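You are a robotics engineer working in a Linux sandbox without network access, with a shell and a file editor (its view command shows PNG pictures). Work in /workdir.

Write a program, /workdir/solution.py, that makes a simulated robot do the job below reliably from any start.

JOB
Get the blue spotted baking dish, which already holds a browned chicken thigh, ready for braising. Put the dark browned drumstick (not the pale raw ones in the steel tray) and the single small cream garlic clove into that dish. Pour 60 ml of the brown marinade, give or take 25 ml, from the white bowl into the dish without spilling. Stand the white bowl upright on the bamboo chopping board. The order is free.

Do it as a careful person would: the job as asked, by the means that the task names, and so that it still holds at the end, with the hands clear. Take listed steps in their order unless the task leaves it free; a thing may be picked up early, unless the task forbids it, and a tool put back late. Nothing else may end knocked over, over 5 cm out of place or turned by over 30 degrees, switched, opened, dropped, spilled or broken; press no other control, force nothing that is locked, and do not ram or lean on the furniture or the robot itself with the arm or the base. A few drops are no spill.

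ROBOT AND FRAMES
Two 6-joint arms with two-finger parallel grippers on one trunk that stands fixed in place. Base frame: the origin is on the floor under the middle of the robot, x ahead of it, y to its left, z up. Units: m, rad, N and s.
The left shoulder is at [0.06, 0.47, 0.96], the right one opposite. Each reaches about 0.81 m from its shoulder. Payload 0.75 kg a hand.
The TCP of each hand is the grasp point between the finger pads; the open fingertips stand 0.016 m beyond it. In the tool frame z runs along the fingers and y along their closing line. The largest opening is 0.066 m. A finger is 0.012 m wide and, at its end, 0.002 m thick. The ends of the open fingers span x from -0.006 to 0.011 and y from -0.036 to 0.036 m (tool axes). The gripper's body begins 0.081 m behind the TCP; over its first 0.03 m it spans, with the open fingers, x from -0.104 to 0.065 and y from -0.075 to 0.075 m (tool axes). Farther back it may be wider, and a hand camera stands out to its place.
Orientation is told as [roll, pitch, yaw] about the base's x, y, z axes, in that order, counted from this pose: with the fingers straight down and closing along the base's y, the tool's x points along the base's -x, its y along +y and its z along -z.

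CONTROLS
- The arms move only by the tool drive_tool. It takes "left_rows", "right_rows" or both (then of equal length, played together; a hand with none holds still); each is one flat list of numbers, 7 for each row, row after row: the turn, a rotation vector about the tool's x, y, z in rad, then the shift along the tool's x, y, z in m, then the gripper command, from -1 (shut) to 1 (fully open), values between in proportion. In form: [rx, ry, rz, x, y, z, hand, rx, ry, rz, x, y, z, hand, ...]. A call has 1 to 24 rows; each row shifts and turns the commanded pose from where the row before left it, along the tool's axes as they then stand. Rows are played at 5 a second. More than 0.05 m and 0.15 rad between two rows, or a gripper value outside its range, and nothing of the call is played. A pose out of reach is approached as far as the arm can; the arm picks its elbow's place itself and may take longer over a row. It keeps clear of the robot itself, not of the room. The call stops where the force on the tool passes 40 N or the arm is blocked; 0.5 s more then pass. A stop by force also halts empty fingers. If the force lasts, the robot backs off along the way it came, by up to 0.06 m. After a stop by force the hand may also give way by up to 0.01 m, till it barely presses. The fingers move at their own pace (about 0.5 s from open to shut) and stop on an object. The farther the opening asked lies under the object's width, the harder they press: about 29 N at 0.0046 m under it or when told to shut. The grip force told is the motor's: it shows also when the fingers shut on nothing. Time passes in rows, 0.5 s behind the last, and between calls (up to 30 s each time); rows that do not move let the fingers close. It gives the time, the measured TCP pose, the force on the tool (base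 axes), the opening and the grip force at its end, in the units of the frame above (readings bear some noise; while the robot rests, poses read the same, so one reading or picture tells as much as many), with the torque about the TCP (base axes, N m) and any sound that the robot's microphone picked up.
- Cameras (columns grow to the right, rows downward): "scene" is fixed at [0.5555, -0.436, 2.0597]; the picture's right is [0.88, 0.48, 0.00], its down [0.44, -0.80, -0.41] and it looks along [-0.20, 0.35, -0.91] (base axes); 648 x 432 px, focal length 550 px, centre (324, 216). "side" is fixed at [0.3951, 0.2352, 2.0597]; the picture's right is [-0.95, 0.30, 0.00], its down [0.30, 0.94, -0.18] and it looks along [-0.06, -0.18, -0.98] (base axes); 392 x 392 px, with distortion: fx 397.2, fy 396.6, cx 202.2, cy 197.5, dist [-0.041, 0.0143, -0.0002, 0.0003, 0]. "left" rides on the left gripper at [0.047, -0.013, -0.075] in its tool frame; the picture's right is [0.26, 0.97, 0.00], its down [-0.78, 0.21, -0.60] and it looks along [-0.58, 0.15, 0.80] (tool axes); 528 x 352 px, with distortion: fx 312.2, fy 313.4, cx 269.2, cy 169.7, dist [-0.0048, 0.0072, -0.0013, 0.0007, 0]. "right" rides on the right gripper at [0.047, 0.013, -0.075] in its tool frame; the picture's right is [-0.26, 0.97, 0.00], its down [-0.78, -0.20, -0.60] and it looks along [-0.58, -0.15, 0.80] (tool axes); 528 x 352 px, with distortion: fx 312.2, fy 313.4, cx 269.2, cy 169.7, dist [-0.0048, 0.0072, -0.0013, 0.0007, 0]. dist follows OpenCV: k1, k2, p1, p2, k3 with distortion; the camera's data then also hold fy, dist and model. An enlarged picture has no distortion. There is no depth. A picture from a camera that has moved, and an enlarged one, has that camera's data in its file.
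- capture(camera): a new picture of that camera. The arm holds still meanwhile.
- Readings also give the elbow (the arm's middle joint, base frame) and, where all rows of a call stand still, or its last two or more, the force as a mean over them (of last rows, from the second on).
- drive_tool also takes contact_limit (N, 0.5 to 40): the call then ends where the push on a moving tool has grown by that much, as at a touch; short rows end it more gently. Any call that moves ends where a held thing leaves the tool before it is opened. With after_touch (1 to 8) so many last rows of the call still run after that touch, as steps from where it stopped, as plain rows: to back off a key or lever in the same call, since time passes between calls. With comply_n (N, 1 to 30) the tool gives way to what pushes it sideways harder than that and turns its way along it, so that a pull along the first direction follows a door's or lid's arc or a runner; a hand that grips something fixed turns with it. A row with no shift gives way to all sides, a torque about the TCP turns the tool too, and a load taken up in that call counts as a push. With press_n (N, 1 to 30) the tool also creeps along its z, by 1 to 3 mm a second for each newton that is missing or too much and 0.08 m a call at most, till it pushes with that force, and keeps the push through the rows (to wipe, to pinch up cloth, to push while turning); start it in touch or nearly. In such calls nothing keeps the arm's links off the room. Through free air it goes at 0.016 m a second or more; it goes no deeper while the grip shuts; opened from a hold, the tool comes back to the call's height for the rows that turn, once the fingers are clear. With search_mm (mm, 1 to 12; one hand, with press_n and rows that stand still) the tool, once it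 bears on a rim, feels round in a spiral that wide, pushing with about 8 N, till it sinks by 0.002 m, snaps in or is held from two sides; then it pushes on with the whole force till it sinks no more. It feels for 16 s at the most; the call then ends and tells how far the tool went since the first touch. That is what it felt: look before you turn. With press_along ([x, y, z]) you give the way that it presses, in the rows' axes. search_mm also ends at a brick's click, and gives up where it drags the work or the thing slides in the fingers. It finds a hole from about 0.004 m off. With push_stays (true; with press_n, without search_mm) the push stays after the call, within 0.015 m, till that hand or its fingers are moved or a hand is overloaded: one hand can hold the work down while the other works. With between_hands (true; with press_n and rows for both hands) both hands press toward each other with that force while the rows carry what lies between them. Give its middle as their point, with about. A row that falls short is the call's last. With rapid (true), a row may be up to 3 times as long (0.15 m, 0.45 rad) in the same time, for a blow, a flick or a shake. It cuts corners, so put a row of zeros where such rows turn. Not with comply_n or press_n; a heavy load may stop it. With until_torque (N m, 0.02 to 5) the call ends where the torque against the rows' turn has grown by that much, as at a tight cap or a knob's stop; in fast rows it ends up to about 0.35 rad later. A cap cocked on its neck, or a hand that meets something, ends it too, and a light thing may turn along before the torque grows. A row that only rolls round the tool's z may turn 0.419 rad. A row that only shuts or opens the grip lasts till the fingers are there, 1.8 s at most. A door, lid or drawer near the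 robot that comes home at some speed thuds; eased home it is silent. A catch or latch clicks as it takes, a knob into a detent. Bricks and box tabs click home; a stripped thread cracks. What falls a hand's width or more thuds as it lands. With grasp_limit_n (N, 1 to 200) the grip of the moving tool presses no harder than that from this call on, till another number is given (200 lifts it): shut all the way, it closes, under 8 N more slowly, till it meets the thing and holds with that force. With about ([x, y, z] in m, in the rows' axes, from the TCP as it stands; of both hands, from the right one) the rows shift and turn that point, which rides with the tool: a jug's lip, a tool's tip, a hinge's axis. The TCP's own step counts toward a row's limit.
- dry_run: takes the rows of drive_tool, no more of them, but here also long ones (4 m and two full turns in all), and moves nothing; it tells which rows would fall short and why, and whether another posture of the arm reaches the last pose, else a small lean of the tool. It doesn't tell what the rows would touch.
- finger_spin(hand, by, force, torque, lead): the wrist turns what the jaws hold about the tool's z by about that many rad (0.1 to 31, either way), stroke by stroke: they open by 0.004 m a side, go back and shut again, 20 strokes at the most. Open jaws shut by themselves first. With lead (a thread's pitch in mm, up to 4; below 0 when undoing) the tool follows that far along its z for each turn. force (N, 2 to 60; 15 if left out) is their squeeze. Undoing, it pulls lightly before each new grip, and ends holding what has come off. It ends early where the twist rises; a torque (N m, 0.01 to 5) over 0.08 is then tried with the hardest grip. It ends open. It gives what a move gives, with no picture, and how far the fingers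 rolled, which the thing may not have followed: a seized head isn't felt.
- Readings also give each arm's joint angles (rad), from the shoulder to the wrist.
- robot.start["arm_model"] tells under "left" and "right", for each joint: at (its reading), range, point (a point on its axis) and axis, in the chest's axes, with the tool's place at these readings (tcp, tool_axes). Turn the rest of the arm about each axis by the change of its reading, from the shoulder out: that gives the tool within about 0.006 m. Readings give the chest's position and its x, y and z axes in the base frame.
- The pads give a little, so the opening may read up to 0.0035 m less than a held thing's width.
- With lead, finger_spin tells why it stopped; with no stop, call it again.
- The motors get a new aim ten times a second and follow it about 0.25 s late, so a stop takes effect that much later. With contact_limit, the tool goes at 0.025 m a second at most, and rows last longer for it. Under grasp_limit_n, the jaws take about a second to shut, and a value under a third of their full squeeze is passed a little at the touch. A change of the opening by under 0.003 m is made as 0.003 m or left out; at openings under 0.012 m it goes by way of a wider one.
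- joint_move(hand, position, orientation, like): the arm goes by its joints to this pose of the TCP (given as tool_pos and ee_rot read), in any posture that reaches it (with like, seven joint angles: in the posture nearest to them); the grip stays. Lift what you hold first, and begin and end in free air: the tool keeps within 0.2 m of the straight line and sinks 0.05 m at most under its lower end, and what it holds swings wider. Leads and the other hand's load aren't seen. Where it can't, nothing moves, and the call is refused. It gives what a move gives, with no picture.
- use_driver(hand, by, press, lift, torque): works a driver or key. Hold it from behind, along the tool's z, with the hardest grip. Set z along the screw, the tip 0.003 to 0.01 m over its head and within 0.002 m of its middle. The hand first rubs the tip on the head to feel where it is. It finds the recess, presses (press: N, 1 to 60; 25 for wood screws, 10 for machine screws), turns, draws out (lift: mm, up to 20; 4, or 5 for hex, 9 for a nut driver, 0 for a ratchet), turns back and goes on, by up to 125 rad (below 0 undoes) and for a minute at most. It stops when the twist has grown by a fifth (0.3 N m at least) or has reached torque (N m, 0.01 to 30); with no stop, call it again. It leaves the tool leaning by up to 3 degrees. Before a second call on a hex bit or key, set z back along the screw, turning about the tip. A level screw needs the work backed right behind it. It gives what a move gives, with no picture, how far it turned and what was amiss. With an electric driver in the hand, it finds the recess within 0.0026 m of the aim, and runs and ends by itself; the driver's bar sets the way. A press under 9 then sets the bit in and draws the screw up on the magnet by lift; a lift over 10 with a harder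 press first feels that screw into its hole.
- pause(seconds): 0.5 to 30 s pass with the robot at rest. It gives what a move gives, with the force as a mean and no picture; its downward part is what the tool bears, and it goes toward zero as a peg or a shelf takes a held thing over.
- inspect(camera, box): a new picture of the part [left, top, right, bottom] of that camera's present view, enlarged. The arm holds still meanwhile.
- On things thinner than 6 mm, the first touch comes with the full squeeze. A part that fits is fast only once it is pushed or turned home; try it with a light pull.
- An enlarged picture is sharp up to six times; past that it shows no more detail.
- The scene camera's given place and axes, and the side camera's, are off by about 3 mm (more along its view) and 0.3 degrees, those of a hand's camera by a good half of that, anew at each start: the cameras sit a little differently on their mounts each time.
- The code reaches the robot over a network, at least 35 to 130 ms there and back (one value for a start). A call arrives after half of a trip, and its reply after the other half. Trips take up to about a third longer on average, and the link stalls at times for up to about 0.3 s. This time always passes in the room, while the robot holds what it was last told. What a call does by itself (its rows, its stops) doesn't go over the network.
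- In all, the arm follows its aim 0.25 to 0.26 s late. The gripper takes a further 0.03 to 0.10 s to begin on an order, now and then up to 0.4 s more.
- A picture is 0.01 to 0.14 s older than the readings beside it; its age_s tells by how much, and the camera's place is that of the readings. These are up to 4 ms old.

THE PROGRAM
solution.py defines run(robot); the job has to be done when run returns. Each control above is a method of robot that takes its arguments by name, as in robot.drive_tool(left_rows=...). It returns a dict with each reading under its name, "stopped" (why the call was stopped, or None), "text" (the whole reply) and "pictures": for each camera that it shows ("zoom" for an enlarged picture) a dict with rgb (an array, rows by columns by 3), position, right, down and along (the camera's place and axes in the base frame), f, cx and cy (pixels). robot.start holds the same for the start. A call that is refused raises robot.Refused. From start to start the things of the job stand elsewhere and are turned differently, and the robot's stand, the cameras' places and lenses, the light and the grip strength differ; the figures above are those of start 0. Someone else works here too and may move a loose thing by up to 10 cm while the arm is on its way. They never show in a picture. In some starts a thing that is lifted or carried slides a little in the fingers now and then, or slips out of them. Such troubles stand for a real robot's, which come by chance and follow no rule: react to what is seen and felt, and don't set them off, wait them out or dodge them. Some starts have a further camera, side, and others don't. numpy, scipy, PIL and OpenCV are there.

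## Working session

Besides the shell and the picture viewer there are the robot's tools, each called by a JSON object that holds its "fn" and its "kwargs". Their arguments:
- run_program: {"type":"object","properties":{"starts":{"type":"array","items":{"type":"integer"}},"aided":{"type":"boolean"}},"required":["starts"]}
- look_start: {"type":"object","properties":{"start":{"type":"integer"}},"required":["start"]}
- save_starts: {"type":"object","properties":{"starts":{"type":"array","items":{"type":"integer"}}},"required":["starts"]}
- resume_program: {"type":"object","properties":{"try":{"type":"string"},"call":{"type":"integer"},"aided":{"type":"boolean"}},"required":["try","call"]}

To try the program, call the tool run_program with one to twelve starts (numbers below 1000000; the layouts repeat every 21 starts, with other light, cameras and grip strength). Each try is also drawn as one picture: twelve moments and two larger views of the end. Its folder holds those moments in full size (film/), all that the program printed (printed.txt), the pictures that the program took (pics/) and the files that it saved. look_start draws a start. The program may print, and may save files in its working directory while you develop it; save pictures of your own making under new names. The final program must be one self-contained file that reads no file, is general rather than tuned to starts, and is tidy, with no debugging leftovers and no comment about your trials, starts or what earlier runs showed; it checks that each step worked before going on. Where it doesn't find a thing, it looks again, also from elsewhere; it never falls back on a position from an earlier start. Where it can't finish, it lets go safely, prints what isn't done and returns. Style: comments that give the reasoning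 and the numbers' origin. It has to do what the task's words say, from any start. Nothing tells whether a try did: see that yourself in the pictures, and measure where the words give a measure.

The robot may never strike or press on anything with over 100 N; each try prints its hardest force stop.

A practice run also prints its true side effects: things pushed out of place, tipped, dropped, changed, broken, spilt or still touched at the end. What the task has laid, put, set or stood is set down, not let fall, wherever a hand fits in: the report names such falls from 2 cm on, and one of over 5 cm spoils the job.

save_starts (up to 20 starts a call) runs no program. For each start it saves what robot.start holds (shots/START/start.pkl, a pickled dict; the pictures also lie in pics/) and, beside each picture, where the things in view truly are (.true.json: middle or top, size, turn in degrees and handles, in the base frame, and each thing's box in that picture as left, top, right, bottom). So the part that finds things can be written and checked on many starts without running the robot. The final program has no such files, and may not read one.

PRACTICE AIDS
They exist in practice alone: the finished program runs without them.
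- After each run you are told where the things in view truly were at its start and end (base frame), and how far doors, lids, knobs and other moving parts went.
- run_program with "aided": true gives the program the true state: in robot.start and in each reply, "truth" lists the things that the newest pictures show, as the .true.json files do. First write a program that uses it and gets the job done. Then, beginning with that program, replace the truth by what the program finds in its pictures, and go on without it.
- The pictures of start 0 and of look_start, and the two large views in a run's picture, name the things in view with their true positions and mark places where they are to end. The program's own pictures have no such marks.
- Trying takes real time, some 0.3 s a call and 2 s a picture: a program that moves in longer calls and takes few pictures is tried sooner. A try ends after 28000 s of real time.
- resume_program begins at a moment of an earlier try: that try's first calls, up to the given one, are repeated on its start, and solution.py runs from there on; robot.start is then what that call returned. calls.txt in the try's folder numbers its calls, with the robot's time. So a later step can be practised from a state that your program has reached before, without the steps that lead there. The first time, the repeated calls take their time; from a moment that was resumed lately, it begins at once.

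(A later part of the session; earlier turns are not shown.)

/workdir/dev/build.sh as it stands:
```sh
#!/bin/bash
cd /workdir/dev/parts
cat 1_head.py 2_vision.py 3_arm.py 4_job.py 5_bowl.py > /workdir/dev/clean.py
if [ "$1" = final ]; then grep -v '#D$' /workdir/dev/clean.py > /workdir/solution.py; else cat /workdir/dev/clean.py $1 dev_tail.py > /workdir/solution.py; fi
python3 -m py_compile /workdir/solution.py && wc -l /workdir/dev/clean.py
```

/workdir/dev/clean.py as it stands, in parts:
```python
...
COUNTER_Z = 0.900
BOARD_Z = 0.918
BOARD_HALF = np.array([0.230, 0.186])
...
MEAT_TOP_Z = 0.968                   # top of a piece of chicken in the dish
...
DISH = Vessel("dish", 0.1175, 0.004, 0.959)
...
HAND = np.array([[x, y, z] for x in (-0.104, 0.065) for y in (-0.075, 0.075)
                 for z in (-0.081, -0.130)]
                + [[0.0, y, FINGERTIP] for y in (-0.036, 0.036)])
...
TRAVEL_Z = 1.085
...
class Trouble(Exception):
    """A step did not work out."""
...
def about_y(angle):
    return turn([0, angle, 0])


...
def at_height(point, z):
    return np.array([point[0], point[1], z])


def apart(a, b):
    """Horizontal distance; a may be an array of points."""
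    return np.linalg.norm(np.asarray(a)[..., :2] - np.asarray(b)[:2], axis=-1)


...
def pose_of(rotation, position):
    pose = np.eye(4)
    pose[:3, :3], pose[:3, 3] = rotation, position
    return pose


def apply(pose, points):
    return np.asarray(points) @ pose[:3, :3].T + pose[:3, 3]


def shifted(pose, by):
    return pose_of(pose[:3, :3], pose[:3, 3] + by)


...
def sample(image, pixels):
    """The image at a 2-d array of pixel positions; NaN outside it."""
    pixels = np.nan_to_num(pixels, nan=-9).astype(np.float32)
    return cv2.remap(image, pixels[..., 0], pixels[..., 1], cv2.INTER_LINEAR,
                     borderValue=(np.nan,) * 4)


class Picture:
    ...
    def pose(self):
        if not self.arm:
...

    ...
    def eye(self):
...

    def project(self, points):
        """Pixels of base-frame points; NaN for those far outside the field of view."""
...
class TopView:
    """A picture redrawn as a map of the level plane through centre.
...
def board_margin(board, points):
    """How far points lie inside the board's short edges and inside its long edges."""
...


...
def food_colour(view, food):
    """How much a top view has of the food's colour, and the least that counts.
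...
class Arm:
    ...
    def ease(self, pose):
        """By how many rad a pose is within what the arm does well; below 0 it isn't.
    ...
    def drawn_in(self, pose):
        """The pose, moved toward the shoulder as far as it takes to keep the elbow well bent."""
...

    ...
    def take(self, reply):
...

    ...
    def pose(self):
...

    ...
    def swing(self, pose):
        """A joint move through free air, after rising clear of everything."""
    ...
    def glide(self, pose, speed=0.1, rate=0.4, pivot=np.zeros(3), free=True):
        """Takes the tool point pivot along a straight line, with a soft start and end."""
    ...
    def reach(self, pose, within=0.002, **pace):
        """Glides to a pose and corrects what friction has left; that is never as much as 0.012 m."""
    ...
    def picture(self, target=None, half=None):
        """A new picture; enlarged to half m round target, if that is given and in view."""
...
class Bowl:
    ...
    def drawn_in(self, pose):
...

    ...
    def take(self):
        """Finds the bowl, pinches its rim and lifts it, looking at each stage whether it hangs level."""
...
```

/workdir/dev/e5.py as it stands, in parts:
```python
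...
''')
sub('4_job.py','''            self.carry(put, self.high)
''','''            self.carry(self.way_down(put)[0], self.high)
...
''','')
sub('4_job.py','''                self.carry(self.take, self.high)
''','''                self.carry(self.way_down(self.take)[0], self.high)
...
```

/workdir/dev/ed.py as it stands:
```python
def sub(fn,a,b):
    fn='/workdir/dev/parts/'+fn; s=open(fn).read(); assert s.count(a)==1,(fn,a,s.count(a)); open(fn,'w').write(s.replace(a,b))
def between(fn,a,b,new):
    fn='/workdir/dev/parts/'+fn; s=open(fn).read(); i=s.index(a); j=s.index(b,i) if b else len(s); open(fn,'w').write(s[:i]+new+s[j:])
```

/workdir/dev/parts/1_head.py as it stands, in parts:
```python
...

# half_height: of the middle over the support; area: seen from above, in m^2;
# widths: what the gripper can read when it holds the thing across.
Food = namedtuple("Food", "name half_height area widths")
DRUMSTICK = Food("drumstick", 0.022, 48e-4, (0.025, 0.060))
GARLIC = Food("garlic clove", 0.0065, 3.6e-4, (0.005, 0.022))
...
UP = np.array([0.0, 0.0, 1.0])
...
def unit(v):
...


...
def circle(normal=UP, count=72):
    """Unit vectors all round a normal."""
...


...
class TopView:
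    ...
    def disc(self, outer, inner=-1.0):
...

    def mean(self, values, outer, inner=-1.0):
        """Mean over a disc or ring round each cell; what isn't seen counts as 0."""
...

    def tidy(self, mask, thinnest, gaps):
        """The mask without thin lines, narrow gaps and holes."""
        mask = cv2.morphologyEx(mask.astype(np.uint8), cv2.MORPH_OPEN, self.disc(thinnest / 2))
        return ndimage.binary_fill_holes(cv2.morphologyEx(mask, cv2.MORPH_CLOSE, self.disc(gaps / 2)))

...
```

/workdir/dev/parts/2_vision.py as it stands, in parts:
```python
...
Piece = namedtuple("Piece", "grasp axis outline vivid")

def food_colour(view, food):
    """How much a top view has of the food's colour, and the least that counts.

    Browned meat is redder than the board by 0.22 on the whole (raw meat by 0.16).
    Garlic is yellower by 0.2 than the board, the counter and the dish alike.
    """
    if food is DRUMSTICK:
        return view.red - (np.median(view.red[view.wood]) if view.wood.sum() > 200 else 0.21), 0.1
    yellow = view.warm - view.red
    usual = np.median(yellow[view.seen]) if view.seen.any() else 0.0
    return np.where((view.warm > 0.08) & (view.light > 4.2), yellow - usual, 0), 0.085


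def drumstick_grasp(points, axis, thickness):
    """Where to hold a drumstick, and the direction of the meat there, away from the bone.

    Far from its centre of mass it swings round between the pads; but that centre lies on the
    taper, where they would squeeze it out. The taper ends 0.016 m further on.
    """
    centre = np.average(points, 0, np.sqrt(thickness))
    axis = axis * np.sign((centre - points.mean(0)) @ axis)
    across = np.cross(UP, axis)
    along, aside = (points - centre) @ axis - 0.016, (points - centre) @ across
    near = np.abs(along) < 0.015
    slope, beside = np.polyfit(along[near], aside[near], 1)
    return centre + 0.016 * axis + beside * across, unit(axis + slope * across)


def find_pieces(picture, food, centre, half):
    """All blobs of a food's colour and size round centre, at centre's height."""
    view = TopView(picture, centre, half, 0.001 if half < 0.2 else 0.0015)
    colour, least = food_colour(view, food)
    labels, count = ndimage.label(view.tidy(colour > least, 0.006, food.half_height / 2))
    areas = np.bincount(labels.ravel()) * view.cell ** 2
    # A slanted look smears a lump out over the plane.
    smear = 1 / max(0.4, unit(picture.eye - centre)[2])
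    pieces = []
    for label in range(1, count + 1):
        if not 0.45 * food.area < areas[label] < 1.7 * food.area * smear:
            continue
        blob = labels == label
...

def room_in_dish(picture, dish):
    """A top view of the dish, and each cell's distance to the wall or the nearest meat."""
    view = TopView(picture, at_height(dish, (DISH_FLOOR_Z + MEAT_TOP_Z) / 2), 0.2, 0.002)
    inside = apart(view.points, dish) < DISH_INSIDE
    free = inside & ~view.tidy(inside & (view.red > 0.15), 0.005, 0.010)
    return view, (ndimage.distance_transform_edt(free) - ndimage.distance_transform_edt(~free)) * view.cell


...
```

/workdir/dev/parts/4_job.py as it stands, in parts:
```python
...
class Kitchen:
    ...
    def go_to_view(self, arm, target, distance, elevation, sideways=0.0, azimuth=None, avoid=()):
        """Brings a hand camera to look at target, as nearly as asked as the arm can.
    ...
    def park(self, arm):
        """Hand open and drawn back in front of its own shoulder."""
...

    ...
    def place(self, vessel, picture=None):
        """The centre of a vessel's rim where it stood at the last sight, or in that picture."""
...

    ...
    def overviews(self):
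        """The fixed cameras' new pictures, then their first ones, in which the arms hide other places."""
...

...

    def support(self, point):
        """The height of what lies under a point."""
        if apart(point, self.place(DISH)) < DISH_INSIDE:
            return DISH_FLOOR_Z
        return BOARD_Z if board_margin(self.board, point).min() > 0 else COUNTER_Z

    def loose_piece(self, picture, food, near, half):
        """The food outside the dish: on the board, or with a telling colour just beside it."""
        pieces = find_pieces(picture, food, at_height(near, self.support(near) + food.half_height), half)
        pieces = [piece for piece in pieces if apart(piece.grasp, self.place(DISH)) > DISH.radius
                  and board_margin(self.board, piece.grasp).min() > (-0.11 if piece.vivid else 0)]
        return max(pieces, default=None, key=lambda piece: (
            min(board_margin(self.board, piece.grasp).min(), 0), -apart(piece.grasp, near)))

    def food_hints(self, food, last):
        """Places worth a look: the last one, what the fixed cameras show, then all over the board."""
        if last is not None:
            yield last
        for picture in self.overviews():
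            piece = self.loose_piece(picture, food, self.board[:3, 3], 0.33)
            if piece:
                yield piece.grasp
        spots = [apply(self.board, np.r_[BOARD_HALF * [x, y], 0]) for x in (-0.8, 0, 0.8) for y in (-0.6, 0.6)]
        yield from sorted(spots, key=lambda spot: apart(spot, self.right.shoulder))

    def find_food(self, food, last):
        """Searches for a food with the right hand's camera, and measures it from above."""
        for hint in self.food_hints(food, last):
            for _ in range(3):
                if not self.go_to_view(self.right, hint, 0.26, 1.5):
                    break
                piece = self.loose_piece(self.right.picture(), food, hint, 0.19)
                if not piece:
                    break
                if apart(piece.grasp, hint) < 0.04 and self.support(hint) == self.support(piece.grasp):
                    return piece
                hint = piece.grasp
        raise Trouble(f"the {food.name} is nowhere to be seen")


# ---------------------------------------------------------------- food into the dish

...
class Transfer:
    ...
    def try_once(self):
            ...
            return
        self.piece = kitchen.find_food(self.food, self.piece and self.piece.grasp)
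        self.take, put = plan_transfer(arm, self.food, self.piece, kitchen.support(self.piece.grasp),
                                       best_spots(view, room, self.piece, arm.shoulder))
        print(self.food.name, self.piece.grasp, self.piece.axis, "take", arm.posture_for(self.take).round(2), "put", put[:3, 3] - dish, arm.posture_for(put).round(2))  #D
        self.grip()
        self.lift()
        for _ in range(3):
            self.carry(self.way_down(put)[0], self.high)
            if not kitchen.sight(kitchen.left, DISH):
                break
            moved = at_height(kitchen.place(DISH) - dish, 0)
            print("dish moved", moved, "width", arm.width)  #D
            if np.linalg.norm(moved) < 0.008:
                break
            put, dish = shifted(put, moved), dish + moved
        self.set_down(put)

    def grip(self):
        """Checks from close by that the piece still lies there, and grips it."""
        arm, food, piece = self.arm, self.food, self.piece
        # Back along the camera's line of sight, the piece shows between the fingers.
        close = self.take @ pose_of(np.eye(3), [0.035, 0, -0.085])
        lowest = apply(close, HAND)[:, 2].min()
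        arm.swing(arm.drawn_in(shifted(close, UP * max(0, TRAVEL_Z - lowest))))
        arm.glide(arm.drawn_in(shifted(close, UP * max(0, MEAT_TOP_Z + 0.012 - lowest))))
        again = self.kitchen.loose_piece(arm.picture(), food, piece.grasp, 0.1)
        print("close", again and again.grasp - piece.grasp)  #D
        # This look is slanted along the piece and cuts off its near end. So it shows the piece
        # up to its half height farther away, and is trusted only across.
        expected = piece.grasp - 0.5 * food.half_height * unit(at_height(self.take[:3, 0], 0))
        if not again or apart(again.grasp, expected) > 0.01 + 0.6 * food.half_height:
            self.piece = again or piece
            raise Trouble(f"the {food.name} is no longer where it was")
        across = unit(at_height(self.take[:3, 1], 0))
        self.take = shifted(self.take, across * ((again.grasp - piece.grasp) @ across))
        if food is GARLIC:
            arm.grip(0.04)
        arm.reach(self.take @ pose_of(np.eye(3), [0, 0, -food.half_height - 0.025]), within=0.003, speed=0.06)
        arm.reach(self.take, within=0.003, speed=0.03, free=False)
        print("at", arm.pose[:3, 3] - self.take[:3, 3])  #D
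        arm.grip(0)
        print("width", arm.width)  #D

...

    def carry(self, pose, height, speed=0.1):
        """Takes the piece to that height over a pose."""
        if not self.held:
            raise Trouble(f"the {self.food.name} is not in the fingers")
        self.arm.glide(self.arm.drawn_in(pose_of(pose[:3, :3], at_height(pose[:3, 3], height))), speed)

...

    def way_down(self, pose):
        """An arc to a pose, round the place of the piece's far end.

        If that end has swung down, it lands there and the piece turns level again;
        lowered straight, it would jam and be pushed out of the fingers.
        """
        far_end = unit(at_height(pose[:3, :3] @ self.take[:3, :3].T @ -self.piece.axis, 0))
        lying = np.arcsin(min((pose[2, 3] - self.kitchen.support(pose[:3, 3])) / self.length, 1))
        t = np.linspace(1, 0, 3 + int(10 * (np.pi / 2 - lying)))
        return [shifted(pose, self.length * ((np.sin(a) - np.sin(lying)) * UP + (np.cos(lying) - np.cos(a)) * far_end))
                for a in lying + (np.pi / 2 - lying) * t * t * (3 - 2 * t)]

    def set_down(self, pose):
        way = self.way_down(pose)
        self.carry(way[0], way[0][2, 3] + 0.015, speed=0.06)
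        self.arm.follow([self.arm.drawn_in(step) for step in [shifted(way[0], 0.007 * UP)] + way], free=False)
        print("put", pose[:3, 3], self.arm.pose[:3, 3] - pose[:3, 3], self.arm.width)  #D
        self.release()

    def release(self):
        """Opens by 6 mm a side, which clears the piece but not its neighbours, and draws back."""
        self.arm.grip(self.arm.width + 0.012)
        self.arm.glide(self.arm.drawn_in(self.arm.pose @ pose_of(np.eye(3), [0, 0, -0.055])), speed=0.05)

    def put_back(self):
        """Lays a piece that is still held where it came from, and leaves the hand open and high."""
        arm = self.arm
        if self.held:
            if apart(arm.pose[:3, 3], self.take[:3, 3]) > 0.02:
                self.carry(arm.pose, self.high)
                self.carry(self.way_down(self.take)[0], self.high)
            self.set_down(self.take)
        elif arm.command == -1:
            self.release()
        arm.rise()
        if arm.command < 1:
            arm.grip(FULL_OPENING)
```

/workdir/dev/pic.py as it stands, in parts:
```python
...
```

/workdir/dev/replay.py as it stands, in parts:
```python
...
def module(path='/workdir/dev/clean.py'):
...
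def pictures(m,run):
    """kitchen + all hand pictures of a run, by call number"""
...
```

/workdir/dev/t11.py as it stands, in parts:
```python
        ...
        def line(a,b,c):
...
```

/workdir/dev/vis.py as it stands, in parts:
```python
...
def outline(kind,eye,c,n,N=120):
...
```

{"fn": "resume_program", "kwargs": {"try": "021_start109", "call": 20}}

```text
start 109: the program ran to its end; ended at 57 s after 21 calls; force stops 0; side effects: seared drumstick is still touched; picture: runs/022_start109/film.png
truly, at the start (base frame, m): browned chicken drumstick middle [0.58, -0.291, 0.94], turned -90.0 degrees; spotted baking dish middle [0.45, -0.1, 0.939], turned -105.0 degrees; garlic clove middle [0.42, -0.3, 0.924], turned -90.0 degrees; marinade bowl middle [0.492, 0.265, 0.934], turned 73.0 degrees; chopping board top [0.51, -0.13, 0.918], turned -90.0 degrees; browned chicken thigh middle [0.434, -0.061, 0.946], turned -90.0 degrees; bamboo chopping board middle [0.515, -0.132, 0.914], turned -92.0 degrees; oven temperature dial middle [0.293, 0.452, 0.806], turned to 0.0 degrees (shut 0.0, open 260.0); hob four zone key middle [0.629, 0.49, 0.906], slid to -0.0 (shut 0.0, open 0.002); hob three zone key middle [0.629, 0.53, 0.906], slid to -0.0 (shut 0.0, open 0.002); hob two zone key middle [0.629, 0.57, 0.906], slid to -0.0 (shut 0.0, open 0.002); rice cup middle [0.4, -0.56, 0.926], turned -90.0 degrees; hob one zone key middle [0.629, 0.61, 0.906], slid to -0.0 (shut 0.0, open 0.002)
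truly, at the end (base frame, m): browned chicken drumstick middle [0.522, -0.307, 1.074], turned -85.0 degrees; spotted baking dish middle [0.45, -0.1, 0.939], turned -105.0 degrees; garlic clove middle [0.42, -0.3, 0.924], turned -90.0 degrees; marinade bowl middle [0.492, 0.265, 0.934], turned 73.0 degrees; chopping board top [0.51, -0.13, 0.918], turned -90.0 degrees; bamboo chopping board middle [0.515, -0.132, 0.914], turned -92.0 degrees; rice cup middle [0.4, -0.56, 0.926], turned -90.0 degrees; browned chicken thigh middle [0.434, -0.061, 0.946], turned -90.0 degrees; glass measuring jug middle [0.78, -0.313, 0.961], turned 67.0 degrees; peppermint tea box middle [0.751, -0.124, 0.964], turned -92.0 degrees; lime middle [0.709, -0.595, 0.929], turned -92.0 degrees; lime middle [0.687, -0.633, 0.93], turned -92.0 degrees; hibiscus tea box middle [0.755, -0.067, 0.942], turned -92.0 degrees; ginger tea box middle [0.815, -0.126, 0.964], turned -92.0 degrees; copper wire basket middle [0.743, -0.644, 0.95], turned -90.0 degrees; red onion middle [0.776, -0.611, 0.933], turned -90.0 degrees
truly, parts that move: oven temperature dial turns from 0 (shut) to 260 (open) degrees: 0 at the start, 0 to 0 on the way, 0 at the end; hob four zone key slides from 0 (shut) to 2 (open) mm: -0 at the start, -0 to -0 on the way, -0 at the end; hob three zone key slides from 0 (shut) to 2 (open) mm: -0 at the start, -0 to -0 on the way, -0 at the end; hob two zone key slides from 0 (shut) to 2 (open) mm: -0 at the start, -0 to -0 on the way, -0 at the end; hob one zone key slides from 0 (shut) to 2 (open) mm: -0 at the start, -0 to -0 on the way, -0 at the end
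CRASH
```

```bash
cd /workdir/dev; grep -v "#" ../runs/022_start109/log.txt | head -10; python3 pic.py 3 300 022_start109:$(grep -E "^[0-9]+ 0" ../runs/022_start109/log.txt | cut -d' ' -f1 | paste -sd,)
```

```text
board [ 0.0654 -0.0325 -0.0412] 1.53 [ 0.4567 -0.1086  0.9592]
drumstick [ 0.5535 -0.3234  0.936 ] [ 0.8864  0.4629 -0.    ] take [ 0.29  0.79  0.92 -0.    1.43 -0.19] put [-0.004 -0.056 -0.017] [0.66 0.71 1.02 0.   1.4  0.18]
lean -3.180554681463517e-14 0.0
28 0 0.0172
30 0.04 0.0172
32 0.08 0.0172
34 0.13 0.0172
37 0.13 0.0172
40 0.13 0.0172
Traceback (most recent call last):
```

View /workdir/dev/v.png

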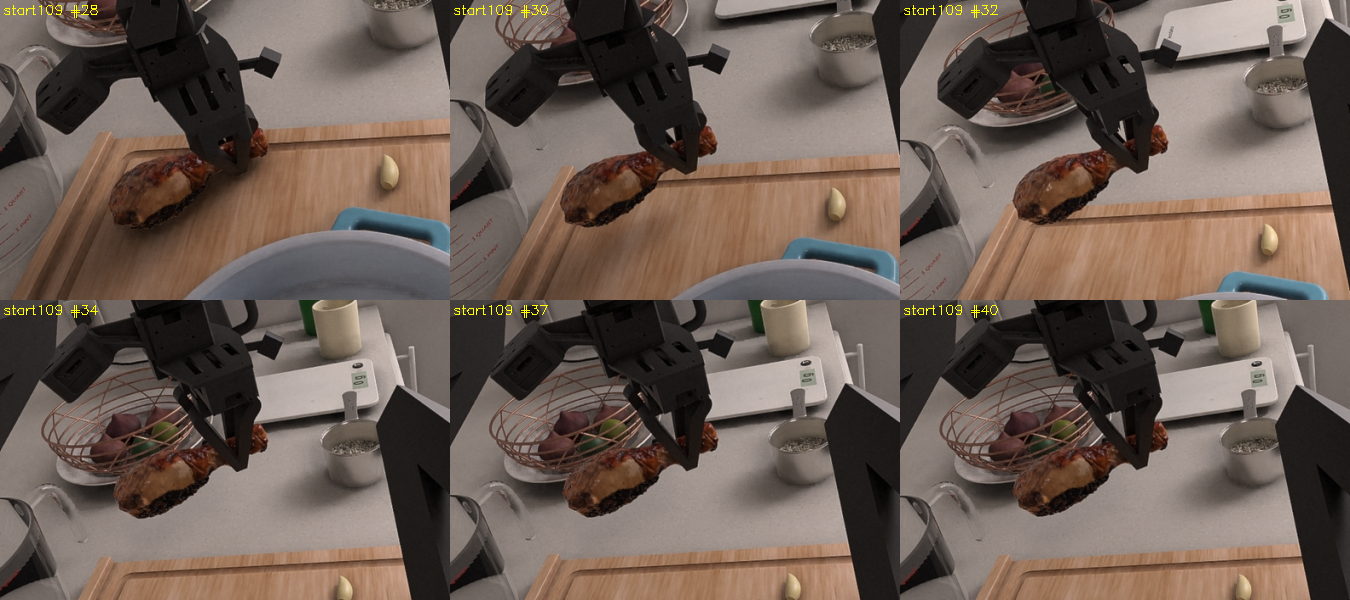

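```bash
cd /workdir/dev; cat > t24.py <<'E'
from replay import *
import cv2
from PIL import Image
m=module()
ims=[]
for run,c,ctr in (('021_start109',20,(.59,-.30,.94)),('021_start100',40,(.54,-.37,.92)),('021_start100',43,(.54,-.37,.92)),('021_start109',37,(.46,-.11,.945)),('021_start100',62,(.50,-.40,.92)),('021_start108',19,(.59,-.25,.94))):
    k,P=pictures(m,run)
    while c not in P or P[c].arm is None: c+=1
    p=P[c]; v=m.TopView(p,np.array(ctr),.14,.001)
    rgb=np.nan_to_num(m.sample(p.rgb,p.project(v.points))).clip(0,255).astype(np.uint8)
    col,least=m.food_colour(v,m.DRUMSTICK)
    ref=np.nanmedian(v.light[v.seen]); print(run,c,ref)
    o=rgb.copy()
    o[(v.light<ref-.8)]=(0,0,255); o[(v.light<ref-1.0)]=(0,160,255); o[(v.light<ref-1.2)]=(0,255,255); o[col>least]=(255,0,0)
    ims.append(np.hstack([rgb,o]))
Image.fromarray(np.vstack([np.hstack(ims[i:i+2]) for i in (0,2,4)])).save('v.png')
E
python3 t24.py
```

```text
021_start109 20 4.8310995
021_start100 40 5.0162797
021_start100 43 4.867251
021_start109 37 4.764623
021_start100 62 5.073141
021_start108 19 4.821159
```

View /workdir/dev/v.png

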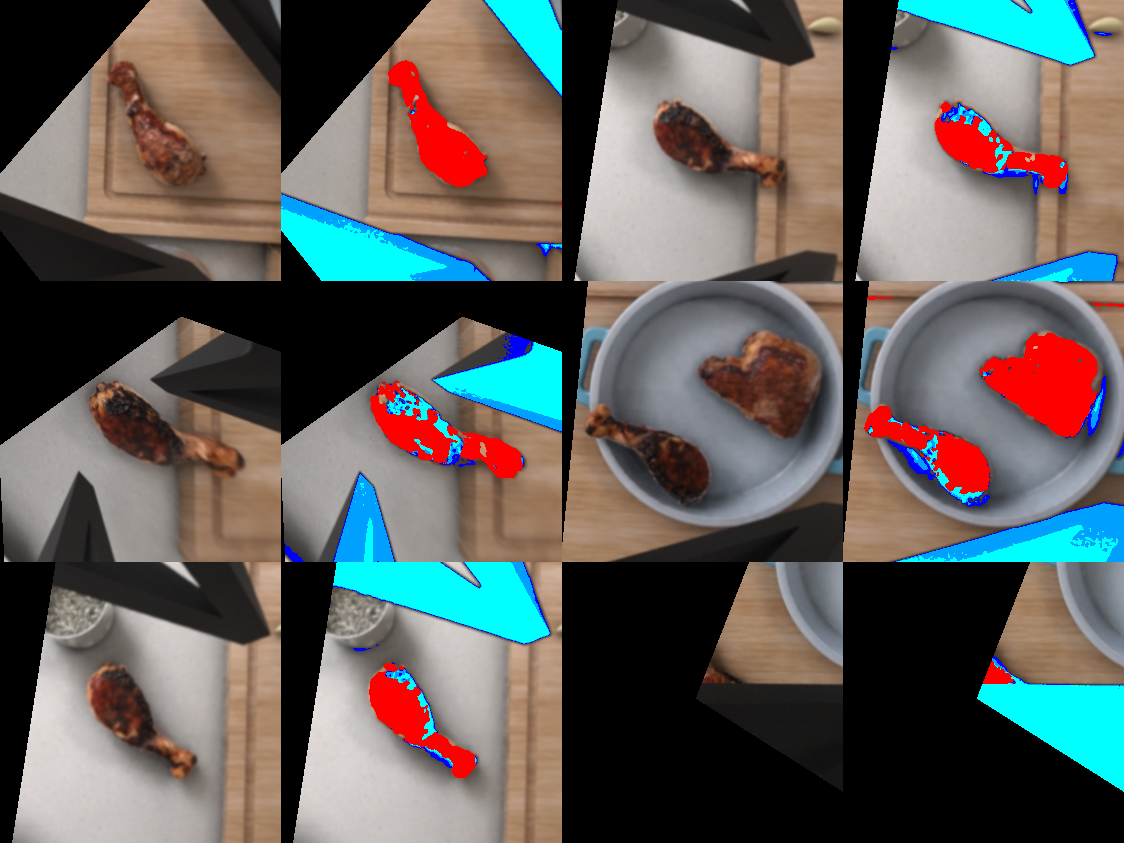

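```bash
cd /workdir/dev; cat > e8.py <<'E'
from ed import *
sub('1_head.py','''DRUMSTICK = Food("drumstick", 0.022, 48e-4, (0.025, 0.060))''','''DRUMSTICK = Food("drumstick", 0.018, 48e-4, (0.010, 0.034))''')
sub('1_head.py','''# half_height: of the middle over the support; area: seen from above, in m^2;''','''# half_height: of the place that is gripped, over the support; area: seen from above, in m^2;''')
sub('1_head.py','''    def tidy(self, mask''','''    def usual(self, values, where, otherwise=0.0):
        return np.median(values[where]) if where.sum() > 200 else otherwise

    def tidy(self, mask''')
between('2_vision.py','def food_colour(view, food):','def room_in_dish','''def food_colour(view, food):
    """How much a top view has of the food's colour, and the least that counts.

    Browned meat is redder than the board by 0.22 on the whole (raw meat by 0.16).
    Garlic is yellower by 0.2 than the board, the counter and the dish alike.
    """
    if food is DRUMSTICK:
        return view.red - view.usual(view.red, view.wood, 0.21), 0.1
    yellow = view.warm - view.red
    return np.where((view.warm > 0.08) & (view.light > 4.2), yellow - view.usual(yellow, view.seen), 0), 0.085


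def meat_in(view, reddish):
    """The meat among a top view's reddish cells, with its charred patches: blacker than shade, and beside red."""
    beside = cv2.dilate(view.tidy(reddish, 0.006, 0.010).astype(np.uint8), view.disc(0.012)) > 0
    black = view.light < view.usual(view.light, view.seen) - 1
    return view.tidy(beside & (reddish | black), 0.006, 0.010)


def drumstick_neck(points, axis, thickness):
    """The middle of a drumstick's neck, 0.034 m from the bone's end, and the direction of the meat there.

    The pads lie flat on the neck, and the knob stops it from swinging;
    the round meat would turn between them and be squeezed out.
    """
    middle = points.mean(0)
    axis = axis * np.sign(((points - middle) @ axis) @ thickness)
    across = np.cross(UP, axis)
    along, aside = (points - middle) @ axis, (points - middle) @ across
    neck = along.min() + 0.034
    near = np.abs(along - neck) < 0.022
    slope, beside = np.polyfit(along[near] - neck, aside[near], 1)
    return middle + neck * axis + beside * across, unit(axis + slope * across)


def find_pieces(picture, food, centre, half):
    """All blobs of a food's colour and size round centre, at centre's height."""
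    view = TopView(picture, centre, half, 0.001 if half < 0.2 else 0.0015)
    colour, least = food_colour(view, food)
    labels, count = ndimage.label(meat_in(view, colour > least) if food is DRUMSTICK
                                  else view.tidy(colour > least, 0.006, 0.003))
    areas = np.bincount(labels.ravel()) * view.cell ** 2
    # A slanted look smears a lump out over the plane.
    smear = 1 / max(0.4, unit(picture.eye - centre)[2])
    pieces = []
    for label in range(1, count + 1):
        if not 0.45 * food.area < areas[label] < 1.7 * food.area * smear:
            continue
        blob = labels == label
        points = view.points[blob]
        middle = points.mean(0)
        axis = np.r_[np.linalg.eigh(np.cov(points[:, :2].T))[1][:, 1], 0]
        if food is DRUMSTICK:
            middle, axis = drumstick_neck(points, axis, ndimage.distance_transform_edt(blob)[blob])
        edge = view.points[blob & ~ndimage.binary_erosion(blob)]
        coloured = blob & (colour > least)
        vivid = np.median(colour[coloured]) > 1.85 * least and np.median(view.warm[coloured]) > 0.17
        print("      piece", middle, "area %.1f colour %.3f warm %.3f" % (areas[label] * 1e4, np.median(colour[coloured]), np.median(view.warm[coloured]))) if globals().get("VERBOSE") else 0  #D
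        pieces.append(Piece(middle, axis, edge[::max(1, len(edge) // 60)], vivid))
    return pieces


''')
sub('2_vision.py','''    free = inside & ~view.tidy(inside & (view.red > 0.15), 0.005, 0.010)''','''    free = inside & ~meat_in(view, inside & (view.red > 0.15))''')
E
python3 e8.py; ./build.sh; cat > t25.py <<'E'
from replay import *
import cv2
from PIL import Image
m=module(); m.VERBOSE=1
ims=[]
for run,c,ctr,h in (('021_start109',20,(.59,-.30,.936),.19),('021_start100',40,(.54,-.37,.918),.19),('021_start100',43,(.54,-.37,.918),.13),('021_start109',37,(.46,-.11,.945),.19),('021_start100',62,(.50,-.40,.918),.19),('021_start100',37,(.515,-.08,.936),.45),('021_start100',38,(.515,-.08,.936),.45),('021_start108',18,(.515,-.08,.936),.45)):
    k,P=pictures(m,run)
    while c not in P: c+=1
    p=P[c]; print(run,c); v=m.TopView(p,np.array(ctr),h,h/150)
    rgb=np.nan_to_num(m.sample(p.rgb,p.project(v.points))).clip(0,255).astype(np.uint8).copy()
    px=lambda q:tuple(((q[:2]-v.points[0,0,:2])/v.cell)[::-1].round().astype(int).tolist())
    for pc in m.find_pieces(p,m.DRUMSTICK,np.array(ctr),h):
        for q in pc.outline: cv2.circle(rgb,px(q),0,(0,255,0) if pc.vivid else (0,0,255))
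        a=np.cross(m.UP,pc.axis); cv2.line(rgb,px(pc.grasp-.025*a),px(pc.grasp+.025*a),(255,255,0))
    ims.append(rgb)
Image.fromarray(np.vstack([np.hstack(ims[i:i+4]) for i in (0,4)])).save('v.png')
E
python3 t25.py
```

```text
1593 /workdir/dev/clean.py
021_start109 20
      piece [ 0.5422 -0.3091  0.936 ] area 48.4 colour 0.284 warm 0.286
021_start100 40
      piece [ 0.5651 -0.3172  0.918 ] area 45.7 colour 0.279 warm 0.206
021_start100 43
      piece [ 0.5738 -0.2976  0.918 ] area 56.6 colour 0.261 warm 0.232
021_start109 37
      piece [ 0.4094 -0.0737  0.945 ] area 74.1 colour 0.346 warm 0.263
      piece [ 0.4692 -0.1938  0.945 ] area 43.4 colour 0.321 warm 0.240
021_start100 62
      piece [ 0.5473 -0.3762  0.918 ] area 45.9 colour 0.307 warm 0.223
021_start100 37
021_start100 38
      piece [ 0.4211 -0.025   0.936 ] area 64.1 colour 0.310 warm 0.210
      piece [0.4399 0.2894 0.936 ] area 72.4 colour 0.161 warm 0.204
      piece [ 0.5656 -0.3078  0.936 ] area 35.8 colour 0.196 warm 0.198
      piece [0.6493 0.2518 0.936 ] area 39.4 colour 0.168 warm 0.394
      piece [ 0.7378 -0.0127  0.936 ] area 50.1 colour 0.215 warm 0.088
      piece [0.8041 0.2303 0.936 ] area 44.8 colour 0.155 warm 0.297
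      piece [0.8836 0.0346 0.936 ] area 33.4 colour 0.150 warm 0.345
021_start108 19
      piece [ 0.4132 -0.0278  0.936 ] area 74.0 colour 0.347 warm 0.262
```

View /workdir/dev/v.png

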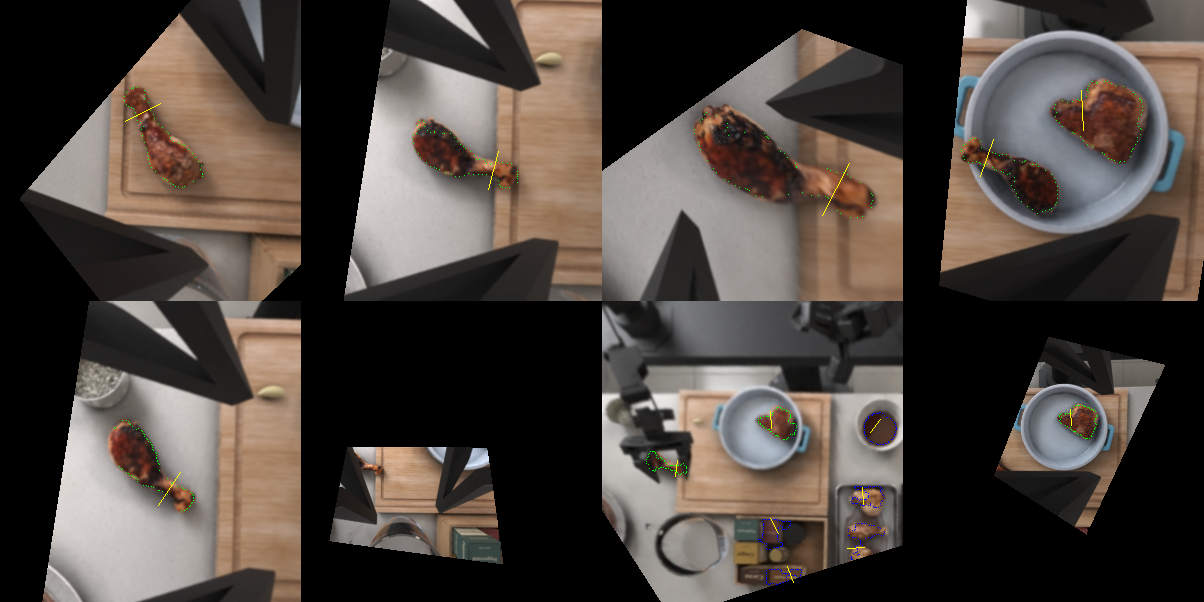

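```bash
cd /workdir/dev; cat > e9.py <<'E'
from ed import *
between('4_job.py','    def support(self, point):','# ---------------------------------------------------------------- food into the dish','''    def support(self, point):
        """The height of what the fingers meet at a point; they reach 0.015 m round it."""
        return BOARD_Z if board_margin(self.board, point).min() > -0.015 else COUNTER_Z

    def loose_piece(self, picture, food, near, half, last):
        """The food outside the dish, where it was seen last or elsewhere.

        Off the board there are other brown things, so there it has to be of a telling colour, and
        either just beside the board or within the 0.25 m that a piece rolls when it has slipped.
        """
        def likely(piece):
            margin = board_margin(self.board, piece.grasp).min()
            within_roll = last is not None and apart(piece.grasp, last) < 0.25
            return margin > 0 or piece.vivid and (margin > -0.11 or within_roll)

        pieces = find_pieces(picture, food, at_height(near, self.support(near) + food.half_height), half)
        pieces = [piece for piece in pieces if apart(piece.grasp, self.place(DISH)) > DISH.radius and likely(piece)]
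        return max(pieces, default=None, key=lambda piece: (
            min(board_margin(self.board, piece.grasp).min(), 0), -apart(piece.grasp, near)))

    def food_hints(self, food, last):
        """Places worth a look: the last one, what the fixed cameras show, then all over and round the board."""
        if last is not None:
            yield last
        # Drawn back, the hand hides none of the board.
        self.park(self.right)
        for picture in self.overviews():
            piece = self.loose_piece(picture, food, self.board[:3, 3], 0.45, last)
            if piece:
                yield piece.grasp
        spots = [apply(self.board, np.r_[BOARD_HALF * [x, y], 0])
                 for x in (-1.5, -0.8, 0, 0.8, 1.5) for y in (-0.6, 0.6)]
        yield from sorted(spots, key=lambda spot: apart(spot, self.board[:3, 3] if last is None else last))

    def find_food(self, food, last):
        """Searches for a food with the right hand's camera, and measures it from above."""
        for hint in self.food_hints(food, last):
            for _ in range(3):
                if not self.go_to_view(self.right, hint, 0.26, 1.5):
                    break
                piece = self.loose_piece(self.right.picture(), food, hint, 0.19, last)
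                if not piece:
                    break
                if apart(piece.grasp, hint) < 0.03 and self.support(hint) == self.support(piece.grasp):
                    return piece
                hint = piece.grasp
        raise Trouble(f"the {food.name} is nowhere to be seen")


''')
between('4_job.py','    def grip(self):','    def carry(self','''    def close_look(self):
        """A pose just over the piece, turned as for the grip, from which the camera sees all of it.

        The camera looks 0.6 rad off the fingers' line; tipping the hand brings it overhead.
        """
        arm, over = self.arm, pose_of(self.take[:3, :3], self.piece.outline.mean(0))
        looks = [over @ pose_of(about_y(tip), about_y(tip) @ [0.055, 0, -0.09]) for tip in (0, 0.2, 0.4)]
        return max(looks, key=lambda look: (min(arm.ease(look), 0), -apart((look @ arm.mount)[:3, 3], over[:3, 3])))

    def grip(self):
        """Checks from close by that the piece still lies there, and grips it."""
        arm, food, piece = self.arm, self.food, self.piece
        close = self.close_look()
        lowest = apply(close, HAND)[:, 2].min()
        arm.swing(arm.drawn_in(shifted(close, UP * max(0, TRAVEL_Z - lowest))))
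        arm.glide(arm.drawn_in(shifted(close, UP * max(0, MEAT_TOP_Z + 0.012 - lowest))))
        again = self.kitchen.loose_piece(arm.picture(), food, piece.grasp, 0.15, piece.grasp)
        print("close", again and again.grasp - piece.grasp)  #D
        if not again or apart(again.grasp, piece.grasp) > 0.012 or abs(again.axis @ piece.axis) < 0.9:
            self.piece = again or piece
            raise Trouble(f"the {food.name} is no longer where it was")
        # Neither look is the better one along the piece; across it, this one shares the grip's errors.
        across, off = unit(at_height(self.take[:3, 1], 0)), at_height(again.grasp - piece.grasp, 0)
        self.take = shifted(self.take, (off + across * (off @ across)) / 2)
        arm.grip(food.widths[1] + 0.018)
        arm.reach(self.take @ pose_of(np.eye(3), [0, 0, -food.half_height - 0.03]), within=0.003, speed=0.06)
        arm.reach(self.take, within=0.003, speed=0.03, free=False)
        print("at", arm.pose[:3, 3] - self.take[:3, 3])  #D
        arm.grip(0)
        print("width", arm.width)  #D

    @property
    def high(self):
        """From here the piece clears the rim and the meat even if it hangs down by 0.5 rad."""
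        return MEAT_TOP_Z + 0.03 + 0.5 * apart(self.piece.outline, self.piece.grasp).max()

''')
between('4_job.py','    def way_down(self, pose):','    def release(self):','''    def set_down(self, pose):
        self.carry(pose, pose[2, 3] + 0.04, speed=0.06)
        self.arm.glide(pose, speed=0.03, free=False)
        print("put", pose[:3, 3], self.arm.pose[:3, 3] - pose[:3, 3], self.arm.width)  #D
        self.release()

''')
sub('4_job.py','''self.carry(self.way_down(put)[0], self.high)''','''self.carry(put, self.high)''')
sub('4_job.py','''self.carry(self.way_down(self.take)[0], self.high)''','''self.carry(self.take, self.high)''')
E
python3 e9.py; ./build.sh
```

```text
1589 /workdir/dev/clean.py
```

{"fn": "run_program", "kwargs": {"starts": [109,100,102,104]}}

```text
start 109: the program ran to its end; ended at 204 s after 167 calls; force stops 0; side effects: none; picture: runs/023_start109/film.png
truly, at the start (base frame, m): browned chicken drumstick middle [0.58, -0.291, 0.94], turned -90.0 degrees; spotted baking dish middle [0.45, -0.1, 0.939], turned -105.0 degrees; garlic clove middle [0.42, -0.3, 0.924], turned -90.0 degrees; marinade bowl middle [0.492, 0.265, 0.934], turned 73.0 degrees; chopping board top [0.51, -0.13, 0.918], turned -90.0 degrees; browned chicken thigh middle [0.434, -0.061, 0.946], turned -90.0 degrees; bamboo chopping board middle [0.515, -0.132, 0.914], turned -92.0 degrees; oven temperature dial middle [0.293, 0.452, 0.806], turned to 0.0 degrees (shut 0.0, open 260.0); hob four zone key middle [0.629, 0.49, 0.906], slid to -0.0 (shut 0.0, open 0.002); hob three zone key middle [0.629, 0.53, 0.906], slid to -0.0 (shut 0.0, open 0.002); hob two zone key middle [0.629, 0.57, 0.906], slid to -0.0 (shut 0.0, open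 0.002); rice cup middle [0.4, -0.56, 0.926], turned -90.0 degrees; hob one zone key middle [0.629, 0.61, 0.906], slid to -0.0 (shut 0.0, open 0.002)
truly, at the end (base frame, m): browned chicken drumstick middle [0.462, -0.132, 0.947], turned -86.0 degrees; spotted baking dish middle [0.45, -0.1, 0.939], turned -105.0 degrees; garlic clove middle [0.384, -0.131, 0.931], turned -108.0 degrees; marinade bowl middle [0.613, 0.021, 0.952], turned 112.0 degrees; chopping board top [0.51, -0.13, 0.918], turned -90.0 degrees; rice cup middle [0.4, -0.56, 0.926], turned -90.0 degrees; oven temperature dial middle [0.293, 0.452, 0.806], turned to 0.0 degrees (shut 0.0, open 260.0); kitchen scale middle [0.47, -0.74, 0.909], turned -90.0 degrees; hob four zone key middle [0.629, 0.49, 0.906], slid to -0.0 (shut 0.0, open 0.002); kitchen scale tare button middle [0.384, -0.795, 0.919], slid to -0.0 (shut 0.0, open 0.002); hob three zone key middle [0.629, 0.53, 0.906], slid to -0.0 (shut 0.0, open 0.002); hob two zone key middle [0.629, 0.57, 0.906], slid to -0.0 (shut 0.0, open 0.002); hob one zone key middle [0.629, 0.61, 0.906], slid to -0.0 (shut 0.0, open 0.002)
truly, parts that move: oven temperature dial turns from 0 (shut) to 260 (open) degrees: 0 at the start, 0 to 0 on the way, 0 at the end; hob four zone key slides from 0 (shut) to 2 (open) mm: -0 at the start, -0 to -0 on the way, -0 at the end; hob three zone key slides from 0 (shut) to 2 (open) mm: -0 at the start, -0 to -0 on the way, -0 at the end; hob two zone key slides from 0 (shut) to 2 (open) mm: -0 at the start, -0 to -0 on the way, -0 at the end; hob one zone key slides from 0 (shut) to 2 (open) mm: -0 at the start, -0 to -0 on the way, -0 at the end; top drawer slides from 0 (shut) to 475 (open) mm: 0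 at the start, 0 to 0 on the way, 0 at the end; second drawer slides from 0 (shut) to 475 (open) mm: 0 at the start, 0 to 0 on the way, 0 at the end; hob plus key slides from 0 (shut) to 2 (open) mm: -0 at the start, -0 to -0 on the way, -0 at the end

start 100: the program ran to its end; ended at 198 s after 177 calls; force stops 0; side effects: none; picture: runs/023_start100/film.png
truly, at the start (base frame, m): browned chicken drumstick middle [0.58, -0.241, 0.94], turned -90.0 degrees; spotted baking dish middle [0.45, -0.05, 0.939], turned -105.0 degrees; garlic clove middle [0.42, -0.25, 0.924], turned -90.0 degrees; marinade bowl middle [0.445, 0.303, 0.934], turned -14.0 degrees; chopping board top [0.51, -0.08, 0.918], turned -90.0 degrees; browned chicken thigh middle [0.434, -0.01, 0.946], turned -90.0 degrees; bamboo chopping board middle [0.515, -0.081, 0.914], turned -92.0 degrees; oven temperature dial middle [0.293, 0.502, 0.806], turned to 0.0 degrees (shut 0.0, open 260.0); rice cup middle [0.4, -0.51, 0.926], turned -90.0 degrees; hob four zone key middle [0.629, 0.54, 0.906], slid to -0.0 (shut 0.0, open 0.002); hob three zone key middle [0.629, 0.58, 0.906], slid to -0.0 (shut 0.0, open 0.002); hob two zone key middle [0.629, 0.62, 0.906], slid to -0.0 (shut 0.0, open 0.002)
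truly, at the end (base frame, m): browned chicken drumstick middle [0.467, -0.077, 0.947], turned -87.0 degrees; spotted baking dish middle [0.45, -0.05, 0.939], turned -105.0 degrees; garlic clove middle [0.386, -0.081, 0.931], turned -88.0 degrees; marinade bowl middle [0.615, 0.072, 0.952], turned 33.0 degrees; chopping board top [0.51, -0.08, 0.918], turned -90.0 degrees; rice cup middle [0.4, -0.51, 0.926], turned -90.0 degrees; oven temperature dial middle [0.293, 0.502, 0.806], turned to 0.0 degrees (shut 0.0, open 260.0); kitchen scale middle [0.47, -0.69, 0.909], turned -90.0 degrees; kitchen scale tare button middle [0.384, -0.745, 0.919], slid to -0.0 (shut 0.0, open 0.002); hob four zone key middle [0.629, 0.54, 0.906], slid to -0.0 (shut 0.0, open 0.002); hob three zone key middle [0.629, 0.58, 0.906], slid to -0.0 (shut 0.0, open 0.002); hob two zone key middle [0.629, 0.62, 0.906], slid to -0.0 (shut 0.0, open 0.002)
truly, parts that move: oven temperature dial turns from 0 (shut) to 260 (open) degrees: 0 at the start, 0 to 0 on the way, 0 at the end; hob four zone key slides from 0 (shut) to 2 (open) mm: -0 at the start, -0 to -0 on the way, -0 at the end; hob three zone key slides from 0 (shut) to 2 (open) mm: -0 at the start, -0 to -0 on the way, -0 at the end; hob two zone key slides from 0 (shut) to 2 (open) mm: -0 at the start, -0 to -0 on the way, -0 at the end; top drawer slides from 0 (shut) to 475 (open) mm: 0 at the start, 0 to 0 on the way, 0 at the end; second drawer slides from 0 (shut) to 475 (open) mm: 0 at the start, 0 to 0 on the way, 0 at the end; hob one zone key slides from 0 (shut) to 2 (open) mm: -0 at the start, -0 to -0 on the way, -0 at the end; hob plus key slides from 0 (shut) to 2 (open) mm: -0 at the start, -0 to -0 on the way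, -0 at the end

start 102: the program ran to its end; ended at 196 s after 166 calls; force stops 0; side effects: none; picture: runs/023_start102/film.png
truly, at the start (base frame, m): browned chicken drumstick middle [0.53, -0.241, 0.94], turned -90.0 degrees; spotted baking dish middle [0.4, -0.05, 0.939], turned -105.0 degrees; garlic clove middle [0.37, -0.25, 0.924], turned -90.0 degrees; marinade bowl middle [0.393, 0.362, 0.934], turned 66.0 degrees; chopping board top [0.46, -0.08, 0.918], turned -90.0 degrees; browned chicken thigh middle [0.384, -0.011, 0.946], turned -90.0 degrees; bamboo chopping board middle [0.465, -0.082, 0.914], turned -92.0 degrees; rice cup middle [0.35, -0.51, 0.926], turned -90.0 degrees; marinated chicken thigh middle [0.609, 0.269, 0.919]
truly, at the end (base frame, m): browned chicken drumstick middle [0.409, -0.072, 0.947], turned -85.0 degrees; spotted baking dish middle [0.4, -0.05, 0.939], turned -105.0 degrees; garlic clove middle [0.422, -0.124, 0.931], turned -85.0 degrees; marinade bowl middle [0.566, 0.072, 0.952], turned 115.0 degrees; chopping board top [0.46, -0.08, 0.918], turned -90.0 degrees; rice cup middle [0.35, -0.51, 0.926], turned -90.0 degrees; kitchen scale middle [0.42, -0.69, 0.909], turned -90.0 degrees; oven temperature dial middle [0.243, 0.502, 0.806], turned to 0.0 degrees (shut 0.0, open 260.0); kitchen scale tare button middle [0.334, -0.745, 0.919], slid to -0.0 (shut 0.0, open 0.002); hob four zone key middle [0.579, 0.54, 0.906], slid to -0.0 (shut 0.0, open 0.002); hob three zone key middle [0.579, 0.58, 0.906], slid to -0.0 (shut 0.0, open 0.002); hob two zone key middle [0.579, 0.62, 0.906], slid to -0.0 (shut 0.0, open 0.002); hob one zone key middle [0.579, 0.66, 0.906], slid to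 -0.0 (shut 0.0, open 0.002); lime middle [0.637, -0.583, 0.93], turned -92.0 degrees; lime middle [0.659, -0.545, 0.929], turned -92.0 degrees; marinated chicken thigh middle [0.609, 0.269, 0.919]
truly, parts that move: oven temperature dial turns from 0 (shut) to 260 (open) degrees: 0 at the start, 0 to 0 on the way, 0 at the end; hob four zone key slides from 0 (shut) to 2 (open) mm: -0 at the start, -0 to -0 on the way, -0 at the end; hob three zone key slides from 0 (shut) to 2 (open) mm: -0 at the start, -0 to -0 on the way, -0 at the end; hob two zone key slides from 0 (shut) to 2 (open) mm: -0 at the start, -0 to -0 on the way, -0 at the end; hob one zone key slides from 0 (shut) to 2 (open) mm: -0 at the start, -0 to -0 on the way, -0 at the end; top drawer slides from 0 (shut) to 475 (open) mm: 0 at the start, 0 to 0 on the way, 0 at the end; crockery cupboard door turns from 0 (shut) to 94 (open) degrees: 0 at the start, 0 to 0 on the way, 0 at the end; hob plus key slides from 0 (shut) to 2 (open) mm: -0 at the start, -0 to -0 on the way, -0 at the end

start 104: the program ran to its end; ended at 187 s after 168 calls; force stops 0; side effects: none; picture: runs/023_start104/film.png
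truly, at the start (base frame, m): browned chicken drumstick middle [0.53, -0.191, 0.94], turned -90.0 degrees; spotted baking dish middle [0.4, 0.0, 0.939], turned -105.0 degrees; garlic clove middle [0.37, -0.2, 0.924], turned -90.0 degrees; marinade bowl middle [0.354, 0.308, 0.934], turned -167.0 degrees; chopping board top [0.46, -0.03, 0.918], turned -90.0 degrees; browned chicken thigh middle [0.384, 0.039, 0.946], turned -90.0 degrees; bamboo chopping board middle [0.465, -0.032, 0.914], turned -92.0 degrees; rice cup middle [0.35, -0.46, 0.926], turned -90.0 degrees
truly, at the end (base frame, m): browned chicken drumstick middle [0.41, -0.029, 0.947], turned -86.0 degrees; spotted baking dish middle [0.4, 0.0, 0.939], turned -105.0 degrees; garlic clove middle [0.332, -0.03, 0.931], turned -93.0 degrees; marinade bowl middle [0.567, 0.123, 0.952], turned -161.0 degrees; chopping board top [0.46, -0.03, 0.918], turned -90.0 degrees; rice cup middle [0.35, -0.46, 0.926], turned -90.0 degrees; kitchen scale middle [0.42, -0.64, 0.909], turned -90.0 degrees; kitchen scale tare button middle [0.334, -0.695, 0.919], slid to -0.0 (shut 0.0, open 0.002); oven temperature dial middle [0.243, 0.552, 0.806], turned to 0.0 degrees (shut 0.0, open 260.0); hob four zone key middle [0.579, 0.59, 0.906], slid to -0.0 (shut 0.0, open 0.002); lime middle [0.637, -0.533, 0.93], turned -92.0 degrees; mug middle [0.37, -0.83, 0.947], turned -60.0 degrees; marinated chicken thigh middle [0.609, 0.319, 0.919]; lime middle [0.659, -0.495, 0.929], turned -92.0 degrees; red onion middle [0.654, -0.58, 0.934], turned -92.0 degrees
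truly, parts that move: oven temperature dial turns from 0 (shut) to 260 (open) degrees: 0 at the start, 0 to 0 on the way, 0 at the end; hob four zone key slides from 0 (shut) to 2 (open) mm: -0 at the start, -0 to -0 on the way, -0 at the end; top drawer slides from 0 (shut) to 475 (open) mm: 0 at the start, 0 to 0 on the way, 0 at the end; crockery cupboard door turns from 0 (shut) to 94 (open) degrees: 0 at the start, 0 to 0 on the way, 0 at the end; second drawer slides from 0 (shut) to 475 (open) mm: 0 at the start, 0 to 0 on the way, 0 at the end; hob three zone key slides from 0 (shut) to 2 (open) mm: -0 at the start, -0 to -0 on the way, -0 at the end; hob two zone key slides from 0 (shut) to 2 (open) mm: -0 at the start, -0 to -0 on the way, -0 at the end; hob one zone key slides from 0 (shut) to 2 (open) mm: -0 at the start, -0 to -0 on the way, -0 at the end
```

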